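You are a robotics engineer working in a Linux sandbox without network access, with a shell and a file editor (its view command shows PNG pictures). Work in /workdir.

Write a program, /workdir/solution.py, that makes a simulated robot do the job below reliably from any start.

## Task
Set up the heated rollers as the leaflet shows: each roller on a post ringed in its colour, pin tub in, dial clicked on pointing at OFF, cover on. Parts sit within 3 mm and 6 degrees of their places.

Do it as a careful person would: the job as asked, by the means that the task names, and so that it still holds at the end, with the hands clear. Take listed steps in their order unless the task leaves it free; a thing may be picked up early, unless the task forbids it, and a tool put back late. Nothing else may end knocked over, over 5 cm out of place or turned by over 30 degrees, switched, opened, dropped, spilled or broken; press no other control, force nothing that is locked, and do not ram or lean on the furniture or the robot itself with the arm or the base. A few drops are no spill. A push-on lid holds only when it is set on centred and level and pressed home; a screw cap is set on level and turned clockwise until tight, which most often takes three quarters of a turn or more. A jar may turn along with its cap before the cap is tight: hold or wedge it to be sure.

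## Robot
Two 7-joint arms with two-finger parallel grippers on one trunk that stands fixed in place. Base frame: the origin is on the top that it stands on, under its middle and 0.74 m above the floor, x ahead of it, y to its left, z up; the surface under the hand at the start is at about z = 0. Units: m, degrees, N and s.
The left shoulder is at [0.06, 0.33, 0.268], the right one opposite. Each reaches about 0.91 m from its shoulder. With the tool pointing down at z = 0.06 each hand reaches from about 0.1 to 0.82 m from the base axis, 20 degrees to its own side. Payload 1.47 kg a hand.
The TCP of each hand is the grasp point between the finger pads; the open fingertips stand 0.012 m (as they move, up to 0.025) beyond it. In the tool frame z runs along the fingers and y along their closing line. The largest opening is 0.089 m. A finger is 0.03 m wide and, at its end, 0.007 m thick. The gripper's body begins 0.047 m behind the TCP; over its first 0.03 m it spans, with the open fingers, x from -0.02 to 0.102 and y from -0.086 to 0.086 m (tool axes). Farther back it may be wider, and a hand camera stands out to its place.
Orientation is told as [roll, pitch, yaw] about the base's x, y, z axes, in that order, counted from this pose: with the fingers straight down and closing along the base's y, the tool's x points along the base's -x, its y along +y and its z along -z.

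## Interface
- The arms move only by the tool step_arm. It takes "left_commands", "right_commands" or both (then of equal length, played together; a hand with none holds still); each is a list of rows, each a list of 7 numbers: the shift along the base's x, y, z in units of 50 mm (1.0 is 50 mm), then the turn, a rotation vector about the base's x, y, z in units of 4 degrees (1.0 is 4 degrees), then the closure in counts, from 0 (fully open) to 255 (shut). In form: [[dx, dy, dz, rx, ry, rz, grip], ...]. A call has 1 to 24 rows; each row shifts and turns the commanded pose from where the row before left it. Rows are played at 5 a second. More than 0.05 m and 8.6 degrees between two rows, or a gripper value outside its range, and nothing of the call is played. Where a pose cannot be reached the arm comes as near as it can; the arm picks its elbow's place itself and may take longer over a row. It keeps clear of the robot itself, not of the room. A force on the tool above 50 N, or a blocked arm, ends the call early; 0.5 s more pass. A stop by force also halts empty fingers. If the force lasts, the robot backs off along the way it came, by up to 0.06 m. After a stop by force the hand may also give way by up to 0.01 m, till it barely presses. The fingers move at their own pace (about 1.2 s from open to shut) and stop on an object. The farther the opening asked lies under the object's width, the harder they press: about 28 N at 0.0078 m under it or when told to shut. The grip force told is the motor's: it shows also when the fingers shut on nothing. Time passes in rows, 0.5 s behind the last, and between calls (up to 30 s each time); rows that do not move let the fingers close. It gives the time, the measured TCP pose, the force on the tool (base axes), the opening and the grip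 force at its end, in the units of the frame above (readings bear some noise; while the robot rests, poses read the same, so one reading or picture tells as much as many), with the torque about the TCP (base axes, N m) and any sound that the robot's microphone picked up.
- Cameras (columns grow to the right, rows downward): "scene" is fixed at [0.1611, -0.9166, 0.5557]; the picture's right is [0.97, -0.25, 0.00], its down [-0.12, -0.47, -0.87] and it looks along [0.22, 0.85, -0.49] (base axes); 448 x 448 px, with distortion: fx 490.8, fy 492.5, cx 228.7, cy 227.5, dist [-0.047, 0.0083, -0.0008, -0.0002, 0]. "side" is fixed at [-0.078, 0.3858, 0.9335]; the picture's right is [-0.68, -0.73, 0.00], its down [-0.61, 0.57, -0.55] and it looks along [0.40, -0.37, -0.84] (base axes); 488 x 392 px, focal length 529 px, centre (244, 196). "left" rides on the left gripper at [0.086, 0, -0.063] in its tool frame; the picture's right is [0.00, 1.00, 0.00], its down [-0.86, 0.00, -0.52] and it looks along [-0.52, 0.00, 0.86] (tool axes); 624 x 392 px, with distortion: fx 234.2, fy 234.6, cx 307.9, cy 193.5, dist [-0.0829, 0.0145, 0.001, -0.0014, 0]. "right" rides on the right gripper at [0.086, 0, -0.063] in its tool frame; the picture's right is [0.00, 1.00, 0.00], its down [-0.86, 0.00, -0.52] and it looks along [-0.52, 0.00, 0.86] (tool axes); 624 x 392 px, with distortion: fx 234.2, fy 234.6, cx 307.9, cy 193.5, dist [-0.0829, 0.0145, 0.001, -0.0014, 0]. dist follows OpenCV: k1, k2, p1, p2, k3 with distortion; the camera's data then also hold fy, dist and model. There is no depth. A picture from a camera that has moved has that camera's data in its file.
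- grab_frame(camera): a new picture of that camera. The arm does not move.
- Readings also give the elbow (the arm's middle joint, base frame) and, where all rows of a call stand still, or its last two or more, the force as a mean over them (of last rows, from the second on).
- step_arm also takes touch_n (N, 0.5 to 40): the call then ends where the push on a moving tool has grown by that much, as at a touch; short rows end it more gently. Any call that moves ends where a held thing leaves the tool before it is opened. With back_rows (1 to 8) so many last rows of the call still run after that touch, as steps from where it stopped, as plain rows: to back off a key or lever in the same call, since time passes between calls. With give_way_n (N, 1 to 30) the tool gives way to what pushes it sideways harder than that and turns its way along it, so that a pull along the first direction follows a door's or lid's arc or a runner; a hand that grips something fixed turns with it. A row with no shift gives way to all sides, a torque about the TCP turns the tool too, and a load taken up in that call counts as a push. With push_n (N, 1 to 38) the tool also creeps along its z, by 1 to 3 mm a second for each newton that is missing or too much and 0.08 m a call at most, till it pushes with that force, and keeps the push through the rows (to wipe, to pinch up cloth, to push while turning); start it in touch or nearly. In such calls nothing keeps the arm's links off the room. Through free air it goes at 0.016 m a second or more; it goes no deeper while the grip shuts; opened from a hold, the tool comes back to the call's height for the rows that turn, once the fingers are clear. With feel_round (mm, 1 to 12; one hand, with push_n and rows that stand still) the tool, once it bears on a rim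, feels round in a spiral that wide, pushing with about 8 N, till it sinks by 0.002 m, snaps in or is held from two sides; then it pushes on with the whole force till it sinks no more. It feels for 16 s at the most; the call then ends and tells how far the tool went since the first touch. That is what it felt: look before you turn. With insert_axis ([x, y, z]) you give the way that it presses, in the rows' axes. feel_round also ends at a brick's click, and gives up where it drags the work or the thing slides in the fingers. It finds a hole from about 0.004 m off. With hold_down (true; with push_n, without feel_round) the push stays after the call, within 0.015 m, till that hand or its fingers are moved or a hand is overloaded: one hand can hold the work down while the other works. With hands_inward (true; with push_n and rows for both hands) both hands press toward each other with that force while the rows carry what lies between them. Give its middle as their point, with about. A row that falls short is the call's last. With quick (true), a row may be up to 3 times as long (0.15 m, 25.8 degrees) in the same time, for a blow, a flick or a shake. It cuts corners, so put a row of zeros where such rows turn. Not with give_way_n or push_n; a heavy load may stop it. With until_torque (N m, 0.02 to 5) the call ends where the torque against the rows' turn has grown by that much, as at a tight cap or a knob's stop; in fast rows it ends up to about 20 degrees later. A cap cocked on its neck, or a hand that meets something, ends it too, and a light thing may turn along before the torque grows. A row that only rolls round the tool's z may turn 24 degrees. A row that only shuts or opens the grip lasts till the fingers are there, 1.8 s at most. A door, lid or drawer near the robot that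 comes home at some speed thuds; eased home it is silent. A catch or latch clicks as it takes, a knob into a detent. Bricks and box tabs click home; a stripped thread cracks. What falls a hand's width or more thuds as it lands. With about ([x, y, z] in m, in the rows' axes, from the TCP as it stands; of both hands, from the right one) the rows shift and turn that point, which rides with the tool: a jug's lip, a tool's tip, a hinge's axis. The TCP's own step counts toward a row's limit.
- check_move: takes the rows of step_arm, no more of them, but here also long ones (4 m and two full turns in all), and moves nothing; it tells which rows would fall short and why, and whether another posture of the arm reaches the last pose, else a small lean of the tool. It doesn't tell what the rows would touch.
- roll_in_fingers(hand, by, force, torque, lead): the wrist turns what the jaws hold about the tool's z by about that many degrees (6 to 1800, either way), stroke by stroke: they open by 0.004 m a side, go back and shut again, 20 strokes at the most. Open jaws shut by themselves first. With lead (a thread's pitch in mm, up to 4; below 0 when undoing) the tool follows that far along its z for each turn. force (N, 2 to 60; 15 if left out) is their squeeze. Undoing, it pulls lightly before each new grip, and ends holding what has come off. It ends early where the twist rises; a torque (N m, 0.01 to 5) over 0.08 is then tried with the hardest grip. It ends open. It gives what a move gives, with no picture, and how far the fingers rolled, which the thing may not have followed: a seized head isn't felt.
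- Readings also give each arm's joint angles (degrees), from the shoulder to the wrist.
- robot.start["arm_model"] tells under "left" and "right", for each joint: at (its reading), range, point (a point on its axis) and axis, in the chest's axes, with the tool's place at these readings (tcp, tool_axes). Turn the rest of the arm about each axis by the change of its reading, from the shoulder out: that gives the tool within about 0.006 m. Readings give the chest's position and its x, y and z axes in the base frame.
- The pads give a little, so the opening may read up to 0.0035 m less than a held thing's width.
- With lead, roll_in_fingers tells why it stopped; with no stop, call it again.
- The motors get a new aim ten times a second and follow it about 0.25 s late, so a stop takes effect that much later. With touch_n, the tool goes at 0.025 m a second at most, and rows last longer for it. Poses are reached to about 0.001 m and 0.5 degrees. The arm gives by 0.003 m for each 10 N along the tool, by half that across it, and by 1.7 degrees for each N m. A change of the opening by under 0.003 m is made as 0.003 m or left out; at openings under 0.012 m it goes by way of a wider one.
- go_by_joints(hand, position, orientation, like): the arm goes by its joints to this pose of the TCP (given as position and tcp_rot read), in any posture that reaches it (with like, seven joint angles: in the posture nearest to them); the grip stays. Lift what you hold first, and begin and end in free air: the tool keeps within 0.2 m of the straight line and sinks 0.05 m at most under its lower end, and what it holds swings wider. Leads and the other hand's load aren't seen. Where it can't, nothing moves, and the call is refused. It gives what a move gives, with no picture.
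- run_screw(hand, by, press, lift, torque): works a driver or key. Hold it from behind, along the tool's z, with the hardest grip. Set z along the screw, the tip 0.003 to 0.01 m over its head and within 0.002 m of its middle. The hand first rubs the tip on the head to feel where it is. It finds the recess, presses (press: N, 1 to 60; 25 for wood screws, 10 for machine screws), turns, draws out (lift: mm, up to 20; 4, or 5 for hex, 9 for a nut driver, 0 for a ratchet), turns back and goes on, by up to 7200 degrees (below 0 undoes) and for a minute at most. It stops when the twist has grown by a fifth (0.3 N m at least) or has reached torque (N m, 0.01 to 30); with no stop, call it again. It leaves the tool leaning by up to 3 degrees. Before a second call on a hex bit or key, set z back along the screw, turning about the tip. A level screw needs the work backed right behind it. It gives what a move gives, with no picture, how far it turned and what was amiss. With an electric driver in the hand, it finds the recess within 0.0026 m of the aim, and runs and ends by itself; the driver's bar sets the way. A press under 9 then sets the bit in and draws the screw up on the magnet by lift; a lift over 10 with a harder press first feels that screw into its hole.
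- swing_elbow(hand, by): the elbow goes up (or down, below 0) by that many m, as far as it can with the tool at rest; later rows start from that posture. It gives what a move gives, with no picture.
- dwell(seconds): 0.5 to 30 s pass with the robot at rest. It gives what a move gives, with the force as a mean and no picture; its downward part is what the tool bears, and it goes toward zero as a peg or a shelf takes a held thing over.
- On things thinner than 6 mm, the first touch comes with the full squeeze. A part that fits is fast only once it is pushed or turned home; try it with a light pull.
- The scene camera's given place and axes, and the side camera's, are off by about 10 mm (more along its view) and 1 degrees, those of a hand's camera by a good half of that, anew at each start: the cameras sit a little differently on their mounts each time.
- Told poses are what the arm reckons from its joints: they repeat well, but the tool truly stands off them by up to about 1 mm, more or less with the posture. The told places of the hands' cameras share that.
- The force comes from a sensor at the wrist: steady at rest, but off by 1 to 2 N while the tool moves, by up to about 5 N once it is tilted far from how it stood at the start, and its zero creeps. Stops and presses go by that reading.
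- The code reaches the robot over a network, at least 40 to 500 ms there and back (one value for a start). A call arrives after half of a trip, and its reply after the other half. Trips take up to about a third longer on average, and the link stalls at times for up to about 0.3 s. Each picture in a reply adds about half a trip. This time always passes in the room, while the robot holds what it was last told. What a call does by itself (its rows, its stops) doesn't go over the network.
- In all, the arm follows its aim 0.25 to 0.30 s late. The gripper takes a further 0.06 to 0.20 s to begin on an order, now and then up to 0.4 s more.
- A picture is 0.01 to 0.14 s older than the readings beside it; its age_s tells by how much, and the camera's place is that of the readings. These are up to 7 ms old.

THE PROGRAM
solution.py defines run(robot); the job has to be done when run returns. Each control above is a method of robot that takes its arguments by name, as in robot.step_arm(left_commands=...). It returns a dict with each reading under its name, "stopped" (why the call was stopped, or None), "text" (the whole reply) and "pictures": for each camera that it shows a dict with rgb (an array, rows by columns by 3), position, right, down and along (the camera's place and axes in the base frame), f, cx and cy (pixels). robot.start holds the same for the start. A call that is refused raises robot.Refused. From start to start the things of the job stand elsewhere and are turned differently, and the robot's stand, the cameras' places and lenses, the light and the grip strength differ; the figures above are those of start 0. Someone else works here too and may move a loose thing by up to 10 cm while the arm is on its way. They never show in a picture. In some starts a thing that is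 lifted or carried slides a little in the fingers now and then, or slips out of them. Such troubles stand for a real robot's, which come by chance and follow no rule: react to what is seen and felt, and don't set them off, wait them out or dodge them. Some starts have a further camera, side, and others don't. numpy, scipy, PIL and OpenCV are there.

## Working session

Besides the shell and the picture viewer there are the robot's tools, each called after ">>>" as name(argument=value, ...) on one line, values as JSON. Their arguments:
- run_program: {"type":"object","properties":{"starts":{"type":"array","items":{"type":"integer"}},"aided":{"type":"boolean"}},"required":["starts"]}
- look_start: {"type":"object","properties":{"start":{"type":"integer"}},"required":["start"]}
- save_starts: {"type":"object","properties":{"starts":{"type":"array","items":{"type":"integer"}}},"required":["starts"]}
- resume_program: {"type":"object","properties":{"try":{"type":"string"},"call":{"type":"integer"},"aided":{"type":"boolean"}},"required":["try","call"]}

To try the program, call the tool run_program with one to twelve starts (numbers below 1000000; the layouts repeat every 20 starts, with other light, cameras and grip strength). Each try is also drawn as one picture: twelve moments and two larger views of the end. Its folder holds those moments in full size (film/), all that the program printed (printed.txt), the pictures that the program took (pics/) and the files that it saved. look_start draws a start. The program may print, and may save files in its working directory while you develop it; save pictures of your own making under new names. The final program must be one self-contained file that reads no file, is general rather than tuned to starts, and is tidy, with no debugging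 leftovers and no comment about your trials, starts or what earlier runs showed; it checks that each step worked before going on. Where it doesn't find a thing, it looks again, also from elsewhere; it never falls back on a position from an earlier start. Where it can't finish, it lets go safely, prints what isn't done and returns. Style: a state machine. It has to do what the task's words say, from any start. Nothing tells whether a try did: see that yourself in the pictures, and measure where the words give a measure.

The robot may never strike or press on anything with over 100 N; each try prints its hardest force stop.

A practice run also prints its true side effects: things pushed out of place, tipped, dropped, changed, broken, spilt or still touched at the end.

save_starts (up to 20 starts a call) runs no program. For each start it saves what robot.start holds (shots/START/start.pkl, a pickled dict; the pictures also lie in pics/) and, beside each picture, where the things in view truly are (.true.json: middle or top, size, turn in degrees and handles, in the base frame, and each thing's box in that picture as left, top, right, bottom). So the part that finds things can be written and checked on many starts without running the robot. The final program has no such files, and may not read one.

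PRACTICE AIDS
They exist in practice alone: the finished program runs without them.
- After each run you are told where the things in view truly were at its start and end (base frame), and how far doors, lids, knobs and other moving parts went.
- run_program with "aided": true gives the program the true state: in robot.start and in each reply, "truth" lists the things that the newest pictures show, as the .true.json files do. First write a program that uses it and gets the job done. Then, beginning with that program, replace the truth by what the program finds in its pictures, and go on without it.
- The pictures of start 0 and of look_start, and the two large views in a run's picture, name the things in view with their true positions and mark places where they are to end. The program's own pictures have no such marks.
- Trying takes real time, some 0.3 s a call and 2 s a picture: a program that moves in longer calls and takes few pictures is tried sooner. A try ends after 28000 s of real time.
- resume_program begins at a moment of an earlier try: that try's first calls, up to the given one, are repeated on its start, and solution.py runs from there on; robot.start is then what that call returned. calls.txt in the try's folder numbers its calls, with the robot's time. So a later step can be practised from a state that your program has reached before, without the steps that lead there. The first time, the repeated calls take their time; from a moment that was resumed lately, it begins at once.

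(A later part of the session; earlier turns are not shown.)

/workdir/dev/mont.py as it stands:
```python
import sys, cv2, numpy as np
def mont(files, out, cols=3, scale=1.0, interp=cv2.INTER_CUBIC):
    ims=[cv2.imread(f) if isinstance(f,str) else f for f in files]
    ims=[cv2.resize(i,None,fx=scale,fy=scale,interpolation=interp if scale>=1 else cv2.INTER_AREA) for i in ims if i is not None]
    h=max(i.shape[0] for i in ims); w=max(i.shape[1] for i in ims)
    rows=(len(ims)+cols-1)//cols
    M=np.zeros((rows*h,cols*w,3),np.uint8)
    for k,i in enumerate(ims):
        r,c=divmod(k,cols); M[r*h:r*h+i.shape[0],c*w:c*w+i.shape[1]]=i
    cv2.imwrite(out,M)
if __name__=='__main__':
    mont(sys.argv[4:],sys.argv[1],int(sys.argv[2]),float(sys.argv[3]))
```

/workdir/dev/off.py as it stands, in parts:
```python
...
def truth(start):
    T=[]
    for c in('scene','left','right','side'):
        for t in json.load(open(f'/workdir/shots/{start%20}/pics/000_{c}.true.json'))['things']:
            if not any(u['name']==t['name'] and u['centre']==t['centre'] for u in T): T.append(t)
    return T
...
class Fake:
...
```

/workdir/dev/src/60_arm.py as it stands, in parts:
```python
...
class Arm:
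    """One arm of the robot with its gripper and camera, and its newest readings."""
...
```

```bash
cd /workdir/dev; cat src/60_arm.py debug.py probe_survey.py off.py t9.py build.py
```

```text
# ---------------------------------------------------------------- the arms

ROW_SHIFT, ROW_TURN, MOST_ROWS = 0.05, np.radians(4), 24
CAMERA_MOUNT = Pose((0.086, 0, -0.063), turn(Y_AXIS * np.radians(-31.1)) @ turn(UP * np.pi / 2))

# Balls that cover the hand, as x, y, z and radius in the tool frame, and the radii of those along the arm.
HAND_BALLS = np.array([[0, 0, -0.145, 0.05], [0, 0.035, -0.075, 0.045], [0, -0.035, -0.075, 0.045],
                       [0, 0.035, -0.01, 0.035], [0, -0.035, -0.01, 0.035], [0.087, 0, -0.065, 0.028],
                       [-0.045, 0, -0.11, 0.032]])
ARM_RADII = np.array([0.055, 0.065, 0.075, 0.06, 0.055, 0.052, 0.052, 0.052, 0.06, 0.05, 0.045])
UPPER_ARM, FOREARM, WRIST = slice(0, 3), slice(3, 6), slice(8, 11)


class Trouble(Exception):
    """A step did not work out."""


class Chain:
    """One arm's kinematics, for many postures at once."""

    def __init__(self, start, side):
        model = start["arm_model"][side]
        chest = Pose(start["chest position"], np.transpose(start["chest axes"]))
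        self.given, self.limits = np.radians(model["at"]), np.radians(model["range"])
        self.points, self.axes = chest.at(model["point"]), unit(model["axis"]) @ chest.R.T
        self.tool = chest @ Pose(model["tcp"], Rotation.from_matrix(np.transpose(model["tool_axes"])).as_matrix())
        self.shoulder = self.points[0]

    def forward(self, q):
        """The tool's places and axes, and the joints' places and axes."""
        R, shift = np.tile(np.eye(3), (len(q), 1, 1)), np.zeros((len(q), 3))
        joints, axes = np.empty((2, len(q), 7, 3))
        for j, angle in enumerate((q - self.given).T[..., None, None]):
            joints[:, j], axes[:, j] = R @ self.points[j] + shift, R @ self.axes[j]
            cross = np.cross(np.eye(3), self.axes[j])
            R = R @ (np.eye(3) + np.sin(angle) * cross + (1 - np.cos(angle)) * (cross @ cross))
            shift = joints[:, j] - R @ self.points[j]
        return R @ self.tool.p + shift, R @ self.tool.R, joints, axes

    def pose(self, q):
        p, R = self.forward(q[None])[:2]
        return Pose(p[0], R[0])

    def reach(self, q, p, R, rounds, held_joints=()):
        """The postures that the least joint motion takes from q to these tool poses, and which got there."""
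        q = q.copy()
        for _ in range(rounds):
            place, axes_now, joints, axes = self.forward(q)
            spin = Rotation.from_matrix(R @ axes_now.transpose(0, 2, 1)).as_rotvec()
            error = np.c_[p - place, 0.3 * spin]
            J = np.concatenate([np.cross(axes, place[:, None] - joints), 0.3 * axes], 2)
            J[:, list(held_joints)] = 0
            step = (J @ np.linalg.solve(J.transpose(0, 2, 1) @ J + 1e-4 * np.eye(6), error[..., None]))[..., 0]
            q += step / np.maximum(1, np.abs(step).max(1, keepdims=True) / 0.5)
        return q, np.linalg.norm(error, axis=1) < 5e-4

    def postures(self, p, R):
        """Several postures for each tool pose: which pose each belongs to, and the postures."""
        wrists = ((0, 70), (90, 40), (-90, 40), (180, -50))
        seeds = np.radians([[0, -10, swivel, 120, *wrist, 0] for swivel in (0, -30, 30, -60, 60) for wrist in wrists])
        owner = np.repeat(np.arange(len(p)), len(seeds))
        q, p, R = np.tile(seeds, (len(p), 1)), p[owner], R[owner]
        for _ in range(2):
            place, axes = self.forward(q)[:2]
            now, wanted = place - self.shoulder, p - 0.2 * R[:, :, 2] - self.shoulder
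            q[:, 0] += self.axes[0, 2] * (np.arctan2(wanted[:, 1], wanted[:, 0]) - np.arctan2(now[:, 1], now[:, 0]))
        place, axes, _, joint_axes = self.forward(q)
        q[:, 6] = np.arctan2((np.cross(axes[:, :, 0], R[:, :, 0]) * joint_axes[:, 6]).sum(1),
                             (axes[:, :, 0] * R[:, :, 0]).sum(1))
        q, there = self.reach(q, p, R, 16, held_joints=[2])
        q[:, ::2] = (q[:, ::2] + np.pi) % (2 * np.pi) - np.pi
        there &= self.play(q) > 0
        return owner[there], q[there]

    def play(self, q):
        """How far the postures stay from the joints' limits, less a reserve."""
        return np.minimum(q - self.limits[:, 0], self.limits[:, 1] - q).min(1) - np.radians(6)

    def strain(self, q):
        """A cost that is lowest with the elbow up, the wrist unflipped and all joints far from their limits."""
        return (0.6 * np.abs(q[:, 2]) + 0.25 * np.abs(q[:, 4]) + 4 * np.maximum(0, 0.25 - self.play(q))
                + 1.5 * np.maximum(0, 0.35 - np.abs(q[:, 5])) + np.maximum(0, -q[:, 1] - 0.9))

    def balls(self, q, hand_balls=HAND_BALLS):
        """The middles of the balls along the arm and of those on the hand."""
        p, R, joints, axes = self.forward(q)
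        upper_end, elbow, wrist = joints[:, 2], joints[:, 3], joints[:, 4]
        back = axes[:, 4] * np.sign(self.axes[4] @ (self.points[3] - self.points[4]))
        forearm = [wrist + back * length for length in (0.24, 0.18, 0.12, 0.06, 0)]
        arm = [0.35 * self.shoulder + 0.65 * upper_end, upper_end, elbow, (elbow + forearm[0]) / 2, *forearm,
               p - 0.247 * R[:, :, 2], p - 0.2 * R[:, :, 2]]
        return np.stack(arm, 1), p[:, None] + hand_balls[:, :3] @ R.transpose(0, 2, 1)

    def room(self, q, solids, hand_balls=None):
        """The least gap from the arm to the solids and to itself; with hand_balls, the hand's gap counts too."""
        carried = HAND_BALLS if hand_balls is None else hand_balls
        arm, hand = self.balls(q, carried)

        def gap(first, first_radii, second, second_radii):
            apart = np.linalg.norm(first[:, :, None] - second[:, None], axis=-1)
            return (apart - first_radii[:, None] - second_radii).min((1, 2))

        gaps = [(distances(solids, arm, 0.14) - ARM_RADII).min(1),
                gap(hand, carried[:, 3], arm[:, :FOREARM.stop], ARM_RADII[:FOREARM.stop]),
                gap(arm[:, WRIST], ARM_RADII[WRIST], arm[:, UPPER_ARM], ARM_RADII[UPPER_ARM])]
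        if hand_balls is not None:
            gaps.append((distances(solids, hand, 0.12) - carried[:, 3]).min(1))
        return np.min(gaps, 0)

    def follow(self, q, shift, solids):
        """The postures after a straight shift of the tool, and the least gap on the way (-1 where it fails)."""
        p, R = self.forward(q)[:2]
        gap = self.room(q, solids)
        for share in np.linspace(0, 1, int(np.abs(shift).max() / 0.04) + 2)[1:]:
            q, there = self.reach(q, p + share * shift, R, 4)
            gap = np.minimum(gap, np.where(there & (self.play(q) > 0), self.room(q, solids), -1))
        return q, gap

    def swing_gap(self, start, end, solids, hand_balls):
        """The least gap on the way by the joints from start to end; -1 where the tool strays or sinks too far."""
        q = np.linspace(start, end, int(np.abs(end - start).max() / 0.06) + 3)
        p = self.forward(q)[0]
        line = np.linspace(p[0], p[-1], 30)
        stray = np.linalg.norm(p[:, None] - line, axis=2).min(1).max()
        if stray > 0.18 or p[:, 2].min() < min(p[0, 2], p[-1, 2]) - 0.04:
            return -1
        gaps = self.room(q, solids, hand_balls)
        return gaps.min() + max(0, 0.015 - min(gaps[0], gaps[-1]))

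    def routes(self, start, end, solids, hand_balls):
        """Lists of postures that lead from start to end with room to spare, the shortest first."""
        def raised(share):
            q = start + share * (end - start)
            return np.r_[q[0], np.radians([-12, 0, 112]), 0, np.radians(80), q[6]]

        for shares in ((), (0.5,), (0,), (1,), (0, 1), (0, 0.5, 1)):
            route = [raised(share) for share in shares] + [end]
            if all(self.swing_gap(a, b, solids, hand_balls) > 0.01 for a, b in zip([start] + route, route)):
                yield route


class Arm:
    """One arm of the robot with its gripper and camera, and its newest readings."""

    def __init__(self, robot, side):
        self.robot, self.side = robot, side
        self.chain = Chain(robot.start, side)
        self.camera = None
        self.closure = 0
        self.read(robot.start)

    def read(self, reply):
        angles = reply[self.side + "_tcp_rot"]
        self.pose = Pose(reply[self.side + "_position"],
                         Rotation.from_euler("xyz", angles, degrees=True).as_matrix() @ TOOL_DOWN)
        self.posture = np.radians(reply[self.side + "_joint angles"])
        self.opening = reply[self.side + "_gripper_width"]
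        self.force = np.array(reply[self.side + "_contact_force"], float)
        self.stopped, self.text = reply.get("stopped"), reply.get("text", "")

    def solids(self):
        arm, hand = self.chain.balls(self.posture[None])
        radii = np.r_[ARM_RADII, HAND_BALLS[:, 3]]
        return [Cylinder(Pose(middle), r, -r, r) for middle, r in zip(np.r_[arm[0], hand[0]], radii)]

    def rows(self, goal, pace):
        step = self.pose.step_to(goal)
        count = np.ceil(max(np.linalg.norm(step[:3]) / pace, np.linalg.norm(step[3:]) / np.radians(6), 1))
        count = int(min(count, MOST_ROWS))
        return [[*map(float, np.r_[step[:3] / ROW_SHIFT, step[3:] / ROW_TURN] / count), self.closure]] * count

    def play(self, rows, **options):
        try:
            self.read(self.robot.step_arm(**{self.side + "_commands": rows}, **options))
        except self.robot.Refused as refusal:
            raise Trouble(f"a move was refused: {refusal}")

    def stay(self, count=1, **options):
        self.play([[0, 0, 0, 0, 0, 0, self.closure]] * count, **options)

    def can_move(self, goal):
        reply = self.robot.check_move(**{self.side + "_commands": self.rows(goal, 0.03)})
        return f"{self.side} hand would fall short" not in reply

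    def move(self, goal, pace=0.03):
        """Go straight through free air."""
        self.play(self.rows(goal, pace))
        if self.stopped or np.linalg.norm(self.pose.p - goal.p) > 0.008:
            raise Trouble(f"the {self.side} hand did not arrive ({self.stopped})")

    def feel(self, goal, newtons):
        """Go straight and slowly, till something is touched. Tells whether it was."""
        self.play(self.rows(goal, 0.004), touch_n=newtons)
        return bool(self.stopped)

    def grip(self, opening):
        self.closure = int(np.clip(round(255 * (1 - opening / FULL_OPENING)), 0, 255))
        self.stay()

    def swing(self, posture, solids, hand_balls, goal=None):
        """Go by the joints to a posture, which ends at the tool pose goal. Tells whether a way was open."""
        for route in self.chain.routes(self.posture, posture, solids, hand_balls):
            try:
                for q in route:
                    pose = goal if goal is not None and q is posture else self.chain.pose(q)
                    angles = Rotation.from_matrix(pose.R @ TOOL_DOWN).as_euler("xyz", degrees=True)
                    self.read(self.robot.go_by_joints(hand=self.side, position=pose.p.tolist(),
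                                                      orientation=angles.tolist(), like=np.degrees(q).tolist()))
                    if self.stopped:
                        raise Trouble(f"the {self.side} arm was stopped on its way ({self.stopped})")
                return True
            except self.robot.Refused:
                if q is not route[0]:
                    break
        return False

    def swing_to_any(self, tools, solids, hand_balls=HAND_BALLS):
        """Go to the handiest of these tool poses. Tells whether one could be reached."""
        p, R = np.array([tool.p for tool in tools]), np.array([tool.R for tool in tools])
        owner, q = self.chain.postures(p, R)
        if not len(q):
            return False
        cost = self.chain.strain(q) + 0.3 * np.abs(q - self.posture).max(1) + 3 * (1 + R[owner, 2, 2])
        cost[self.chain.room(q, solids, hand_balls) < 0.02] = np.inf
        best = np.unique(cost.round(3), return_index=True)[1][:5]
        return any(self.swing(q[i], solids, hand_balls, tools[owner[i]]) for i in best if cost[i] < np.inf)

    def look(self, solids=()):
        self.stay()
        picture = self.robot.grab_frame(camera=self.side)["pictures"][self.side]
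        self.camera = self.camera or Camera(neutral_gain([picture]))
        return View(picture, self.camera, self.pose, self.opening, solids)


def view_poses(eye, target, headings):
    """Tool poses that put the camera at eye, looking at target, with the picture's top toward each heading."""
    along = unit(np.subtract(target, eye))
    poses = []
    for heading in headings:
        right = unit(np.cross(along, [np.cos(heading), np.sin(heading), 0]))
        poses.append(Pose(eye, np.c_[right, np.cross(along, right), along]) @ CAMERA_MOUNT.inverse())
    return poses


def robot_solids(arms):
    """What of the robot stands still: the arms' columns and the mast between them."""
    solids = [Cylinder(Pose(), 0.065, 0, 0.9)]
    for arm in arms:
        foot = Pose(arm.chain.shoulder * (1, 1, 0))
        solids += [Cylinder(foot, 0.064, 0, 0.012), Cylinder(foot, 0.05, 0, 0.21), Cylinder(foot, 0.07, 0.2, 0.33)]
    return solids


import pickle, time, sys, traceback
_log=open('log.txt','w'); _n=[0]; _clock=[0.0]
np.set_printoptions(precision=4,suppress=True,linewidth=200)
def log(*a):
    print('[%.0f]'%_clock[0],*a,file=_log,flush=True)
_look=Arm.look
def look(self,*a,**k):
    v=_look(self,*a,**k); _n[0]+=1
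    pic=dict(rgb=v.rgb,position=v.told.p,right=v.told.R[:,0],down=v.told.R[:,1],along=v.told.R[:,2],f=v.focal[0],fy=v.focal[1],cx=v.centre[0],cy=v.centre[1],dist=v.dist)
    pickle.dump(dict(pic=pic,side=self.side,tool=(v.tool.p,v.tool.R),opening=v.opening,posture=self.posture,correction=v.camera.correction),open('w%03d.pkl'%_n[0],'wb'))
    log('LOOK',_n[0],self.side,sys._getframe(1).f_code.co_name); return v
Arm.look=look
class Spy:
    def __init__(s,r): s._r=r; s.start=r.start; s.Refused=r.Refused
    def __getattr__(s,name):
        f=getattr(s._r,name)
        def call(**k):
            try: r=f(**k)
            except s.Refused as e: log('REFUSED',name,k if name=='go_by_joints' else '',e); raise
            _clock[0]=r.get('clock',_clock[0])
            side=k.get('hand') or ('left' if 'left_commands' in k else 'right')
            if name=='check_move':
                if any('short' in x for x in r): log('check',r['text'][:300])
            elif name!='grab_frame':
                rows=k.get(side+'_commands',[]); o={a:b for a,b in k.items() if a not in(side+'_commands','hand','position','orientation','like')}
                extra={a:b for a,b in r.items() if not a.startswith(('left_','right_','chest','head')) and a not in('text','pictures','truth','clock','stopped','stops so far') and 'allow' not in a}
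                if name=='go_by_joints': extra['like_off']=round(float(np.abs(np.array(k['like'])-r[side+'_joint angles']).max()),1)
                if name=='go_by_joints' or np.abs(np.array(rows)[:,:6]).max()>0 or o or extra or rows[0][6]!=getattr(Spy,'g',0):
                    log(' ',name[:4],side[0],len(rows),o or '',r[side+'_position'],r[side+'_tcp_rot'],'F',r[side+'_contact_force'],'w',r[side+'_gripper_width'],np.round(r[side+'_joint angles']).astype(int).tolist() if name=='go_by_joints' else '',r['stopped'] or '',extra or '')
                if rows: Spy.g=rows[0][6]
            return r
        return call
def run(robot):
    robot=Spy(robot)
    arms={s:Arm(robot,s) for s in('left','right')}
    base=robot_solids(arms.values())+[Box(Pose(),(-1,-1,-1),(1,1,0.16)),Box(Pose(),(0.57,-0.4,0),(0.7,0.4,0.265)),Box(Pose(),(0.7,-1,0),(1,1,1))]
    def solids(a): return base+arms['left' if a.side=='right' else 'right'].solids()
    def park(a):
        s=np.sign(a.chain.shoulder[1])
        log('park',a.swing_to_any([Pose((0.33,s*0.55,0.36),turn(UP*k*np.pi/4)@TOOL_DOWN) for k in range(8)],solids(a)))
    def look(a,eye,target,headings=np.radians(np.arange(0,360,30))):
        if a.swing_to_any(view_poses(eye,target,headings),solids(a)): return [a.look()]
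        log('NO WAY',eye); print('no way',eye); return []
    for a in arms.values():
        if a.pose.p[2]<0.33: a.move(a.pose.shifted(UP*(0.33-a.pose.p[2])))
    park(arms['left'])
    for a in (arms['right'],arms['left']):
        s=np.sign(a.chain.shoulder[1])
        V=look(a,(0.33,0.05*s,0.46),(0.31,0,0),np.radians([180,170,190,0]))
        H=spot_heater(V)
        for ang in np.radians(s*(135+90*np.arange(4))):
            d=np.array([np.cos(ang),np.sin(ang),0])
            V+=look(a,H.p+0.07*d+UP*0.33,H.p+UP*0.04,ang+np.radians([0,-15,15,-30,30]))
        C=np.array([0.33,0.3*s,0])
        for dx,dy in((-1,-1),(1,-1),(1,1),(-1,1)):
            off=np.array([0.12*dx,0.17*dy*s,0])
            V+=look(a,C+off+UP*0.40,C+0.3*off)
        if a.side=='right': park(a)
import glob,pickle,sys,os,json,time
_d=os.path.dirname(os.path.abspath(__file__))
for _f in sorted(glob.glob(_d+'/src/*.py')): exec(compile(open(_f).read(),_f,'exec'),globals())
sys.path.insert(0,_d)
from mont import mont
np.set_printoptions(precision=4,suppress=True,linewidth=170)
def load(run,pat='v*.pkl'):
    D=[pickle.load(open(f,'rb')) for f in sorted(glob.glob(run+'/'+pat))]
    cams={}
    for c in('left','right'):
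        p=[d['pic'] for d in D if d.get('cam','right')==c]
        if p: cams[c]=Camera(neutral_gain(p[:1]))
    V=[]
    for d in D:
        c=d.get('cam','right'); r=d['read']
        tool=Pose(r[c+'_position'],Rotation.from_euler('xyz',r[c+'_tcp_rot'],degrees=True).as_matrix()@TOOL_DOWN)
        v=View(d['pic'],cams[c],tool,r[c+'_gripper_width']); v.side=c; v.d=d; V.append(v)
    return V
def truth(start):
    T=[]
    for c in('scene','left','right','side'):
        for t in json.load(open(f'/workdir/shots/{start%20}/pics/000_{c}.true.json'))['things']:
            if not any(u['name']==t['name'] and u['centre']==t['centre'] for u in T): T.append(t)
    return T
def draw(v,pts,k=2,im=None,col=(0,255,0)):
    if im is None: im=cv2.resize(v.rgb[...,::-1],None,fx=k,fy=k,interpolation=cv2.INTER_CUBIC)
    for u in v.project(np.reshape(pts,(-1,3))):
        if np.abs(u).max()<2000: cv2.circle(im,tuple(np.round(((u+0.5)*k-0.5)*16).astype(int).tolist()),14,col,-1,cv2.LINE_AA,4)
    return im
def calibrated(run,start):
    """survey run -> views with calibrated cameras, heater pose"""
    V=load('/workdir/runs/'+run); f=f'/workdir/dev/cal2_{run}.pkl'
    if os.path.exists(f): c=pickle.load(open(f,'rb'))
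    else:
        c={}
        for W in (V[:5],V[10:15]):
            fit=calibrate(W[0].camera,W,spot_heater(W[:1]),[0.03,0.03,0.0003,0.001,0.001,0.2])
            c[W[0].side]=(W[0].camera.correction,fit.pose.p,fit.pose.R)
        pickle.dump(c,open(f,'wb'))
    for v in V: v.camera.correction=c[v.side][0]; v.camera.calibrated=True
    return V,{k:Pose(*x[1:]) for k,x in c.items()},c
def rect(v,frame,lo,hi,z,px=0.0002):
    xs=np.arange(lo[0],hi[0],px); ys=np.arange(hi[1],lo[1],-px)
    X,Y=np.meshgrid(xs,ys); P=frame.at(np.stack([X,Y,np.full_like(X,z)],-1))
    u=v.project(P).astype(np.float32)
    return cv2.remap(v.rgb[...,::-1].copy(),u,None,cv2.INTER_CUBIC)
def crop(v,pts,k=4,pad=15,gain=1.0):
    pts=np.reshape(pts,(-1,3)); u=v.project(pts)
    im=cv2.resize(np.clip(v.rgb[...,::-1]*gain,0,255).astype(np.uint8),None,fx=k,fy=k,interpolation=cv2.INTER_CUBIC)
    im=draw(v,pts,k,im); lo=np.maximum(0,(u.min(0)-pad)*k).astype(int); hi=np.maximum(lo+4,((u.max(0)+pad)*k)).astype(int)
    im=im[lo[1]:hi[1],lo[0]:hi[0]]
    return im if im.size else np.zeros((4,4,3),np.uint8)
def wire(b,step=0.005):
    P=[]
    for i in range(3):
        for s in grid((-1,1),(-1,1)):
            t=np.linspace(-1,1,int(2*b.half[i]/step)+2); q=np.zeros((len(t),3)); q[:,i]=t; q[:,[(i+1)%3,(i+2)%3]]=s; P.append(q*b.half)
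    return b.pose.at(np.concatenate(P))
class Fake:
    class Refused(Exception): pass
    def __init__(s,n): s.start=pickle.load(open(f'/workdir/shots/{n%20}/start.pkl','rb'))
def loadw(run,first=1,last=999,cams=None):
    V=[]; cams={} if cams is None else cams; st=int(run.split('start')[1])%20; r=Fake(st); A={s:Arm(r,s) for s in('left','right')}
    for f in sorted(glob.glob(f'/workdir/runs/{run}/w*.pkl'))[first-1:last]:
        d=pickle.load(open(f,'rb')); c=d['side']
        if c not in cams: cams[c]=Camera(neutral_gain([d['pic']]))
        A[c].posture=d['posture']
        v=View(d['pic'],cams[c],Pose(*d['tool']),d['opening'],robot_solids(A.values())+A[c].solids()[:6]); v.side=c; v.d=d; V.append(v)
    return V
def surveyed(run):
    """-> views (calibrated), heater pose"""
    if run.startswith('004'):
        V,H,c=calibrated(run,0); st=int(run.split('start')[1]); r=Fake(st); A={s:Arm(r,s) for s in('left','right')}
        for v in V:
            A[v.side].posture=np.radians(v.d['read'][v.side+'_joint angles']); v.links=robot_solids(A.values())+A[v.side].solids()[:6]; v.cache={}
        return V,H['left']
    V=loadw(run,1,18); f=f'/workdir/dev/cal2_{run}.pkl'
    if os.path.exists(f): c=pickle.load(open(f,'rb'))
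    else:
        c={}
        for side in('right','left'):
            W=[v for v in V if v.side==side][:5]
            fit=calibrate(W[0].camera,W,spot_heater(W[:1]),[0.03,0.03,0.0003,0.001,0.001,0.2])
            c[side]=(W[0].camera.correction,fit.pose.p,fit.pose.R); print(run,side,'support',fit.support)
        pickle.dump(c,open(f,'wb'))
    for v in V: v.camera.correction=c[v.side][0]; v.camera.calibrated=True
    return V,Pose(*c['left'][1:])
RUNS=['004_start0','005_start1','004_start2','005_start3','005_start4','004_start5','004_start14']
def log(*a): print(*a)
from off import *
NAMES={'pink roller':'pink hair roller','purple roller':'purple hair roller','teal roller':'teal hair roller','pin tub':'pin tub','dial':'heat dial','cover':'roller cover'}
import off; off.log=lambda *a:(print(*a) if a[0] in('dial','cover') else None)
verbose='-v' in sys.argv
if not verbose:
    import off; off.log=lambda *a:None
for run in [RUNS[int(a)] for a in sys.argv[1:] if a!='-v'] or RUNS:
    V,H=surveyed(run); T=truth(int(run.split('start')[1]))
    tall,boards,spots=find_furnishings(V,H)
    solids=tall+heater_solids(H); others=[]; out=[]
    for k in KINDS:
        t=time.time(); P=find_parts(k,len(k.seats),V,solids,others); dt=time.time()-t
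        tt=[x for x in T if x['name']==NAMES[k.name]]; es=[]
        for p in P:
            others+=k.solids(p); c=p.at(UP*k.height/2)
            x=min(tt,key=lambda x:np.linalg.norm(c-x['centre'])); es.append('%.1f/%.0f%s'%(np.linalg.norm(c-x['centre'])*1000,p.tilt-x['tilt'],'(ev%.1f)'%k.top_evidence(p,V,solids) if x['tilt']>45 else ''))
            if k in(DIAL,COVER):
                m=k.find_mark(p,V,solids); es.append('yaw%.1f'%((np.degrees(np.arctan2(m.R[1,0],m.R[0,0]))-x['yaw']-(90 if k is DIAL else 0)+90)%180-90) if m else 'nomark')
        out.append('%s %d/%d %s %.0fs'%(k.name[:4],len(P),len(k.seats),' '.join(es),dt))
    print(run,' | '.join(out))
import sys,glob
out=''.join(open(f).read() for f in sorted(glob.glob('/workdir/dev/src/*.py'))).rstrip()+'\n'
for extra in sys.argv[1:]: out+='\n\n'+open('/workdir/dev/'+extra).read()
open('/workdir/solution.py','w').write(out); compile(out,'solution.py','exec'); print(len(out.splitlines()),'lines')
```

```bash
cd /workdir; ls . runs view | head -120; cat shots/0/pics/000_scene.true.json | head -c 3000
```

```text
.:
dev
pics
runs
shots
solution.py
start0
view

runs:
002_start0
003_start0
004_start0
004_start14
004_start2
004_start5
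005_start1
005_start3
005_start4

view:
a.png
b.png
c.png
{"time_s": 0.0, "things": [{"name": "roller heater", "centre": [0.275, -0.077, 0.051], "size": [0.335, 0.205, 0.102], "yaw": -144.0, "tilt": 0, "foot_top_z": [0.0, 0.102], "box": [78, 186, 262, 318]}, {"name": "pink hair roller", "centre": [0.422, 0.35, 0.042], "size": [0.038, 0.038, 0.068], "yaw": -90.0, "tilt": 0, "foot_top_z": [0.008, 0.076], "box": [194, 144, 208, 171]}, {"name": "pink hair roller", "centre": [0.314, 0.216, 0.042], "size": [0.038, 0.038, 0.068], "yaw": 170.0, "tilt": 0, "foot_top_z": [0.008, 0.076], "box": [162, 166, 179, 196]}, {"name": "pink hair roller", "centre": [0.291, 0.361, 0.042], "size": [0.038, 0.038, 0.068], "yaw": 159.0, "tilt": 0, "foot_top_z": [0.008, 0.076], "box": [146, 146, 161, 175]}, {"name": "purple hair roller", "centre": [0.443, 0.276, 0.042], "size": [0.032, 0.032, 0.068], "yaw": 28.0, "tilt": 0, "foot_top_z": [0.008, 0.076], "box": [208, 153, 220, 181]}, {"name": "purple hair roller", "centre": [0.487, 0.172, 0.035], "size": [0.032, 0.032, 0.068], "yaw": 5.0, "tilt": 48, "foot_top_z": [-0.001, 0.07], "box": [226, 171, 255, 197]}, {"name": "purple hair roller", "centre": [0.234, 0.287, 0.042], "size": [0.032, 0.032, 0.068], "yaw": -10.0, "tilt": 0, "foot_top_z": [0.008, 0.076], "box": [129, 158, 142, 187]}, {"name": "purple hair roller", "centre": [0.233, 0.161, 0.042], "size": [0.032, 0.032, 0.068], "yaw": 18.0, "tilt": 0, "foot_top_z": [0.008, 0.076], "box": [133, 177, 148, 209]}, {"name": "teal hair roller", "centre": [0.403, 0.189, 0.042], "size": [0.025, 0.025, 0.068], "yaw": -146.0, "tilt": 0, "foot_top_z": [0.008, 0.076], "box": [202, 167, 212, 196]}, {"name": "teal hair roller", "centre": [0.351, 0.324, 0.042], "size": [0.025, 0.025, 0.068], "yaw": -173.0, "tilt":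 0, "foot_top_z": [0.008, 0.076], "box": [173, 151, 183, 176]}, {"name": "teal hair roller", "centre": [0.34, 0.152, 0.042], "size": [0.025, 0.025, 0.068], "yaw": -90.0, "tilt": 0, "foot_top_z": [0.008, 0.076], "box": [180, 176, 190, 204]}, {"name": "teal hair roller", "centre": [0.34, 0.284, 0.042], "size": [0.025, 0.025, 0.068], "yaw": -90.0, "tilt": 0, "foot_top_z": [0.008, 0.076], "box": [171, 156, 181, 183]}, {"name": "pin tub", "centre": [0.245, -0.331, 0.033], "size": [0.048, 0.048, 0.05], "yaw": -90.0, "tilt": 0, "foot_top_z": [0.008, 0.058], "box": [165, 308, 196, 351]}, {"name": "roller cover", "centre": [0.399, -0.401, 0.065], "size": [0.24, 0.19, 0.113], "yaw": -90.0, "tilt": 0, "foot_top_z": [0.008, 0.121], "box": [210, 261, 390, 429]}, {"name": "heat dial", "centre": [0.271, -0.436, 0.017], "size": [0.034, 0.033, 0.018], "yaw": -87.0, "tilt": 0, "foot_top_z": [0.008, 0.026], "box": [200, 370, 224, 396]}, {"name": "roller set leaflet", "centre": [0.601, 0.001, 0.133], "size": [0.42, 0.193, 0.265], "yaw": -88.0, "tilt": 0, "foot_top_z": [0.0, 0.265], "box": [243, 86, 398, 279]}]}
```

View /workdir/start0/pics/000_side.png

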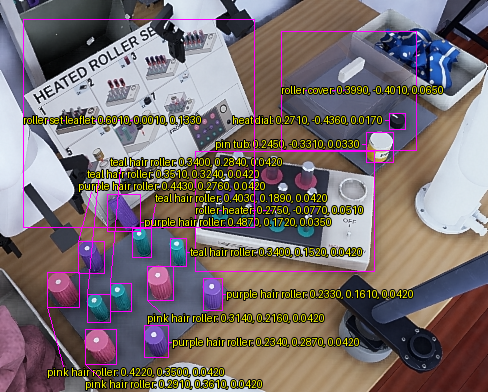

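```bash
cd /workdir/dev; cat > t11.py <<'E'
from off import *
for s in range(20):
    T=truth(s); o=[]
    g=lambda n:[t for t in T if t['name']==n]
    h=g('roller heater')[0]; R=[t for t in T if 'hair' in t['name']]
    f=lambda t:'(%.2f,%.2f)'%tuple(t['centre'][:2])
    o.append('%2d H%s y%.0f'%(s,f(h),h['yaw']))
    o.append('n%d'%len(R))
    for n in('pin tub','heat dial','roller cover'):
        t=g(n); o.append(n.split()[1][:3]+(f(t[0])+('T%d'%t[0]['tilt'] if t[0]['tilt']>2 else '')+' y%.0f'%t[0]['yaw'] if t else '?'))
    o+=['%s%s/%d'%(t['name'][:2],f(t),t['tilt']) for t in R if t['tilt']>2]
    print(' '.join(o))
r=Fake(0)
for s in range(0,20,4):
    r=Fake(s); print([Arm(r,x).chain.shoulder for x in('left','right')])
print(r.start['arm_model']['left']['range'])
E
python t11.py
```

```text
 0 H(0.28,-0.08) y-144 n11 tub(0.24,-0.33) y-90 dia(0.27,-0.44) y-87 cov(0.40,-0.40) y-90 pu(0.49,0.17)/48
 1 H(0.34,-0.09) y-87 n11 tub(0.24,-0.33) y-90 dia(0.27,-0.45) y161 cov(0.40,-0.40) y-90 te(0.32,0.10)/42
 2 H(0.28,-0.06) y167 n11 tub(0.23,-0.28) y-97 dia(0.26,-0.42) y53 cov(0.39,-0.39) y-91 pi(0.19,0.40)/90 pu(0.18,0.14)/89 te(0.32,0.39)/11
 3 H(0.26,-0.15) y-4 n11 tub(0.24,-0.46) y-168 dia(0.27,-0.56) y-56 cov(0.40,-0.50) y-90 pi(0.18,0.25)/89
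 4 H(0.28,-0.14) y0 n11 tub(0.24,-0.40) y-172 dia(0.24,-0.56) y116 cov(0.40,-0.45) y-90 pi(0.50,0.29)/89 pi(0.19,0.28)/90
 5 H(0.28,-0.14) y-7 n11 tub(0.24,-0.38) y-90 dia(0.21,-0.55)T26 y90 cov(0.40,-0.45) y-90 pi(0.19,0.33)/89 pu(0.49,0.23)/90 pu(0.49,0.12)/89
 6 H(0.33,-0.08) y79 n11 tub(0.24,-0.33) y-90 dia(0.23,-0.48) y-98 cov(0.40,-0.40) y-90 te(0.37,0.39)/16
 7 H(0.26,0.04) y-90 n11 tub(0.21,-0.19)T21 y-110 dia(0.26,-0.36) y-164 cov(0.40,-0.30) y-90
 8 H(0.34,-0.18) y-88 n11 tub(0.24,-0.48) y-78 dia(0.24,-0.56) y18 cov(0.40,-0.50) y-90 pu(0.50,0.20)/90 pu(0.19,0.20)/89
 9 H(0.30,-0.10) y-165 n11 tub(0.24,-0.33) y-90 dia(0.24,-0.48) y48 cov(0.40,-0.40) y-90 te(0.31,0.09)/89
10 H(0.29,-0.12) y-90 n11 tub(0.19,-0.36) y-3 dia(0.21,-0.49) y-57 cov(0.35,-0.45) y-90 pi(0.44,0.31)/89 pu(0.13,0.09)/89 te(0.28,0.06)/30
11 H(0.29,-0.09) y-14 n11 tub(0.25,-0.29) y-11 dia(0.25,-0.37) y-91 cov(0.43,-0.41) y9 pu(0.18,0.29)/89 te(0.35,0.09)/89
12 H(0.34,-0.13) y-95 n11 tub(0.24,-0.39) y-90 dia(0.26,-0.49) y-98 cov(0.40,-0.46) y-90 pu(0.50,0.09)/89
13 H(0.28,-0.07) y3 n11 tub(0.24,-0.36) y171 dia(0.27,-0.46) y-8 cov(0.40,-0.40) y-90 te(0.50,0.23)/90
14 H(0.24,-0.07) y-95 n11 tub(0.17,-0.38) y129 dia(0.17,-0.46) y-101 cov(0.35,-0.40) y-90 pu(0.45,0.29)/89 te(0.29,0.39)/14
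15 H(0.30,-0.07) y-177 n11 tub(0.22,-0.32) y-47 dia(0.23,-0.50) y46 cov(0.45,-0.41) y175 pu(0.44,0.08)/90
16 H(0.30,0.02) y-83 n11 tub(0.20,-0.23) y-90 dia(0.17,-0.40) y149 cov(0.35,-0.30) y-90
17 H(0.28,0.02) y-96 n11 tub(0.24,-0.23) y-90 dia(0.25,-0.38) y154 cov(0.40,-0.30) y-90
18 H(0.28,0.03) y158 n11 tub(0.26,-0.18) y171 dia(0.23,-0.27) y164 cov(0.40,-0.30) y-90 pu(0.19,0.28)/89 te(0.31,0.19)/90
19 H(0.39,0.03) y92 n11 tub(0.22,-0.18) y149 dia(0.25,-0.34) y-43 cov(0.40,-0.30) y-90 te(0.50,0.32)/89
[array([0.0599, 0.33  , 0.268 ]), array([ 0.0599, -0.33  ,  0.268 ])]
[array([0.06  , 0.3299, 0.268 ]), array([ 0.0598, -0.3301,  0.268 ])]
[array([0.06  , 0.3301, 0.268 ]), array([ 0.0598, -0.3299,  0.268 ])]
[array([0.0602, 0.3301, 0.2679]), array([ 0.06  , -0.3299,  0.2679])]
[array([0.06  , 0.3301, 0.2678]), array([ 0.06  , -0.3299,  0.2678])]
[[-175.0, 175.0], [-116.0, 118.0], [-175.0, 175.0], [-3.0, 181.0], [-175.0, 175.0], [-95.0, 178.0], [-175.0, 175.0]]
```

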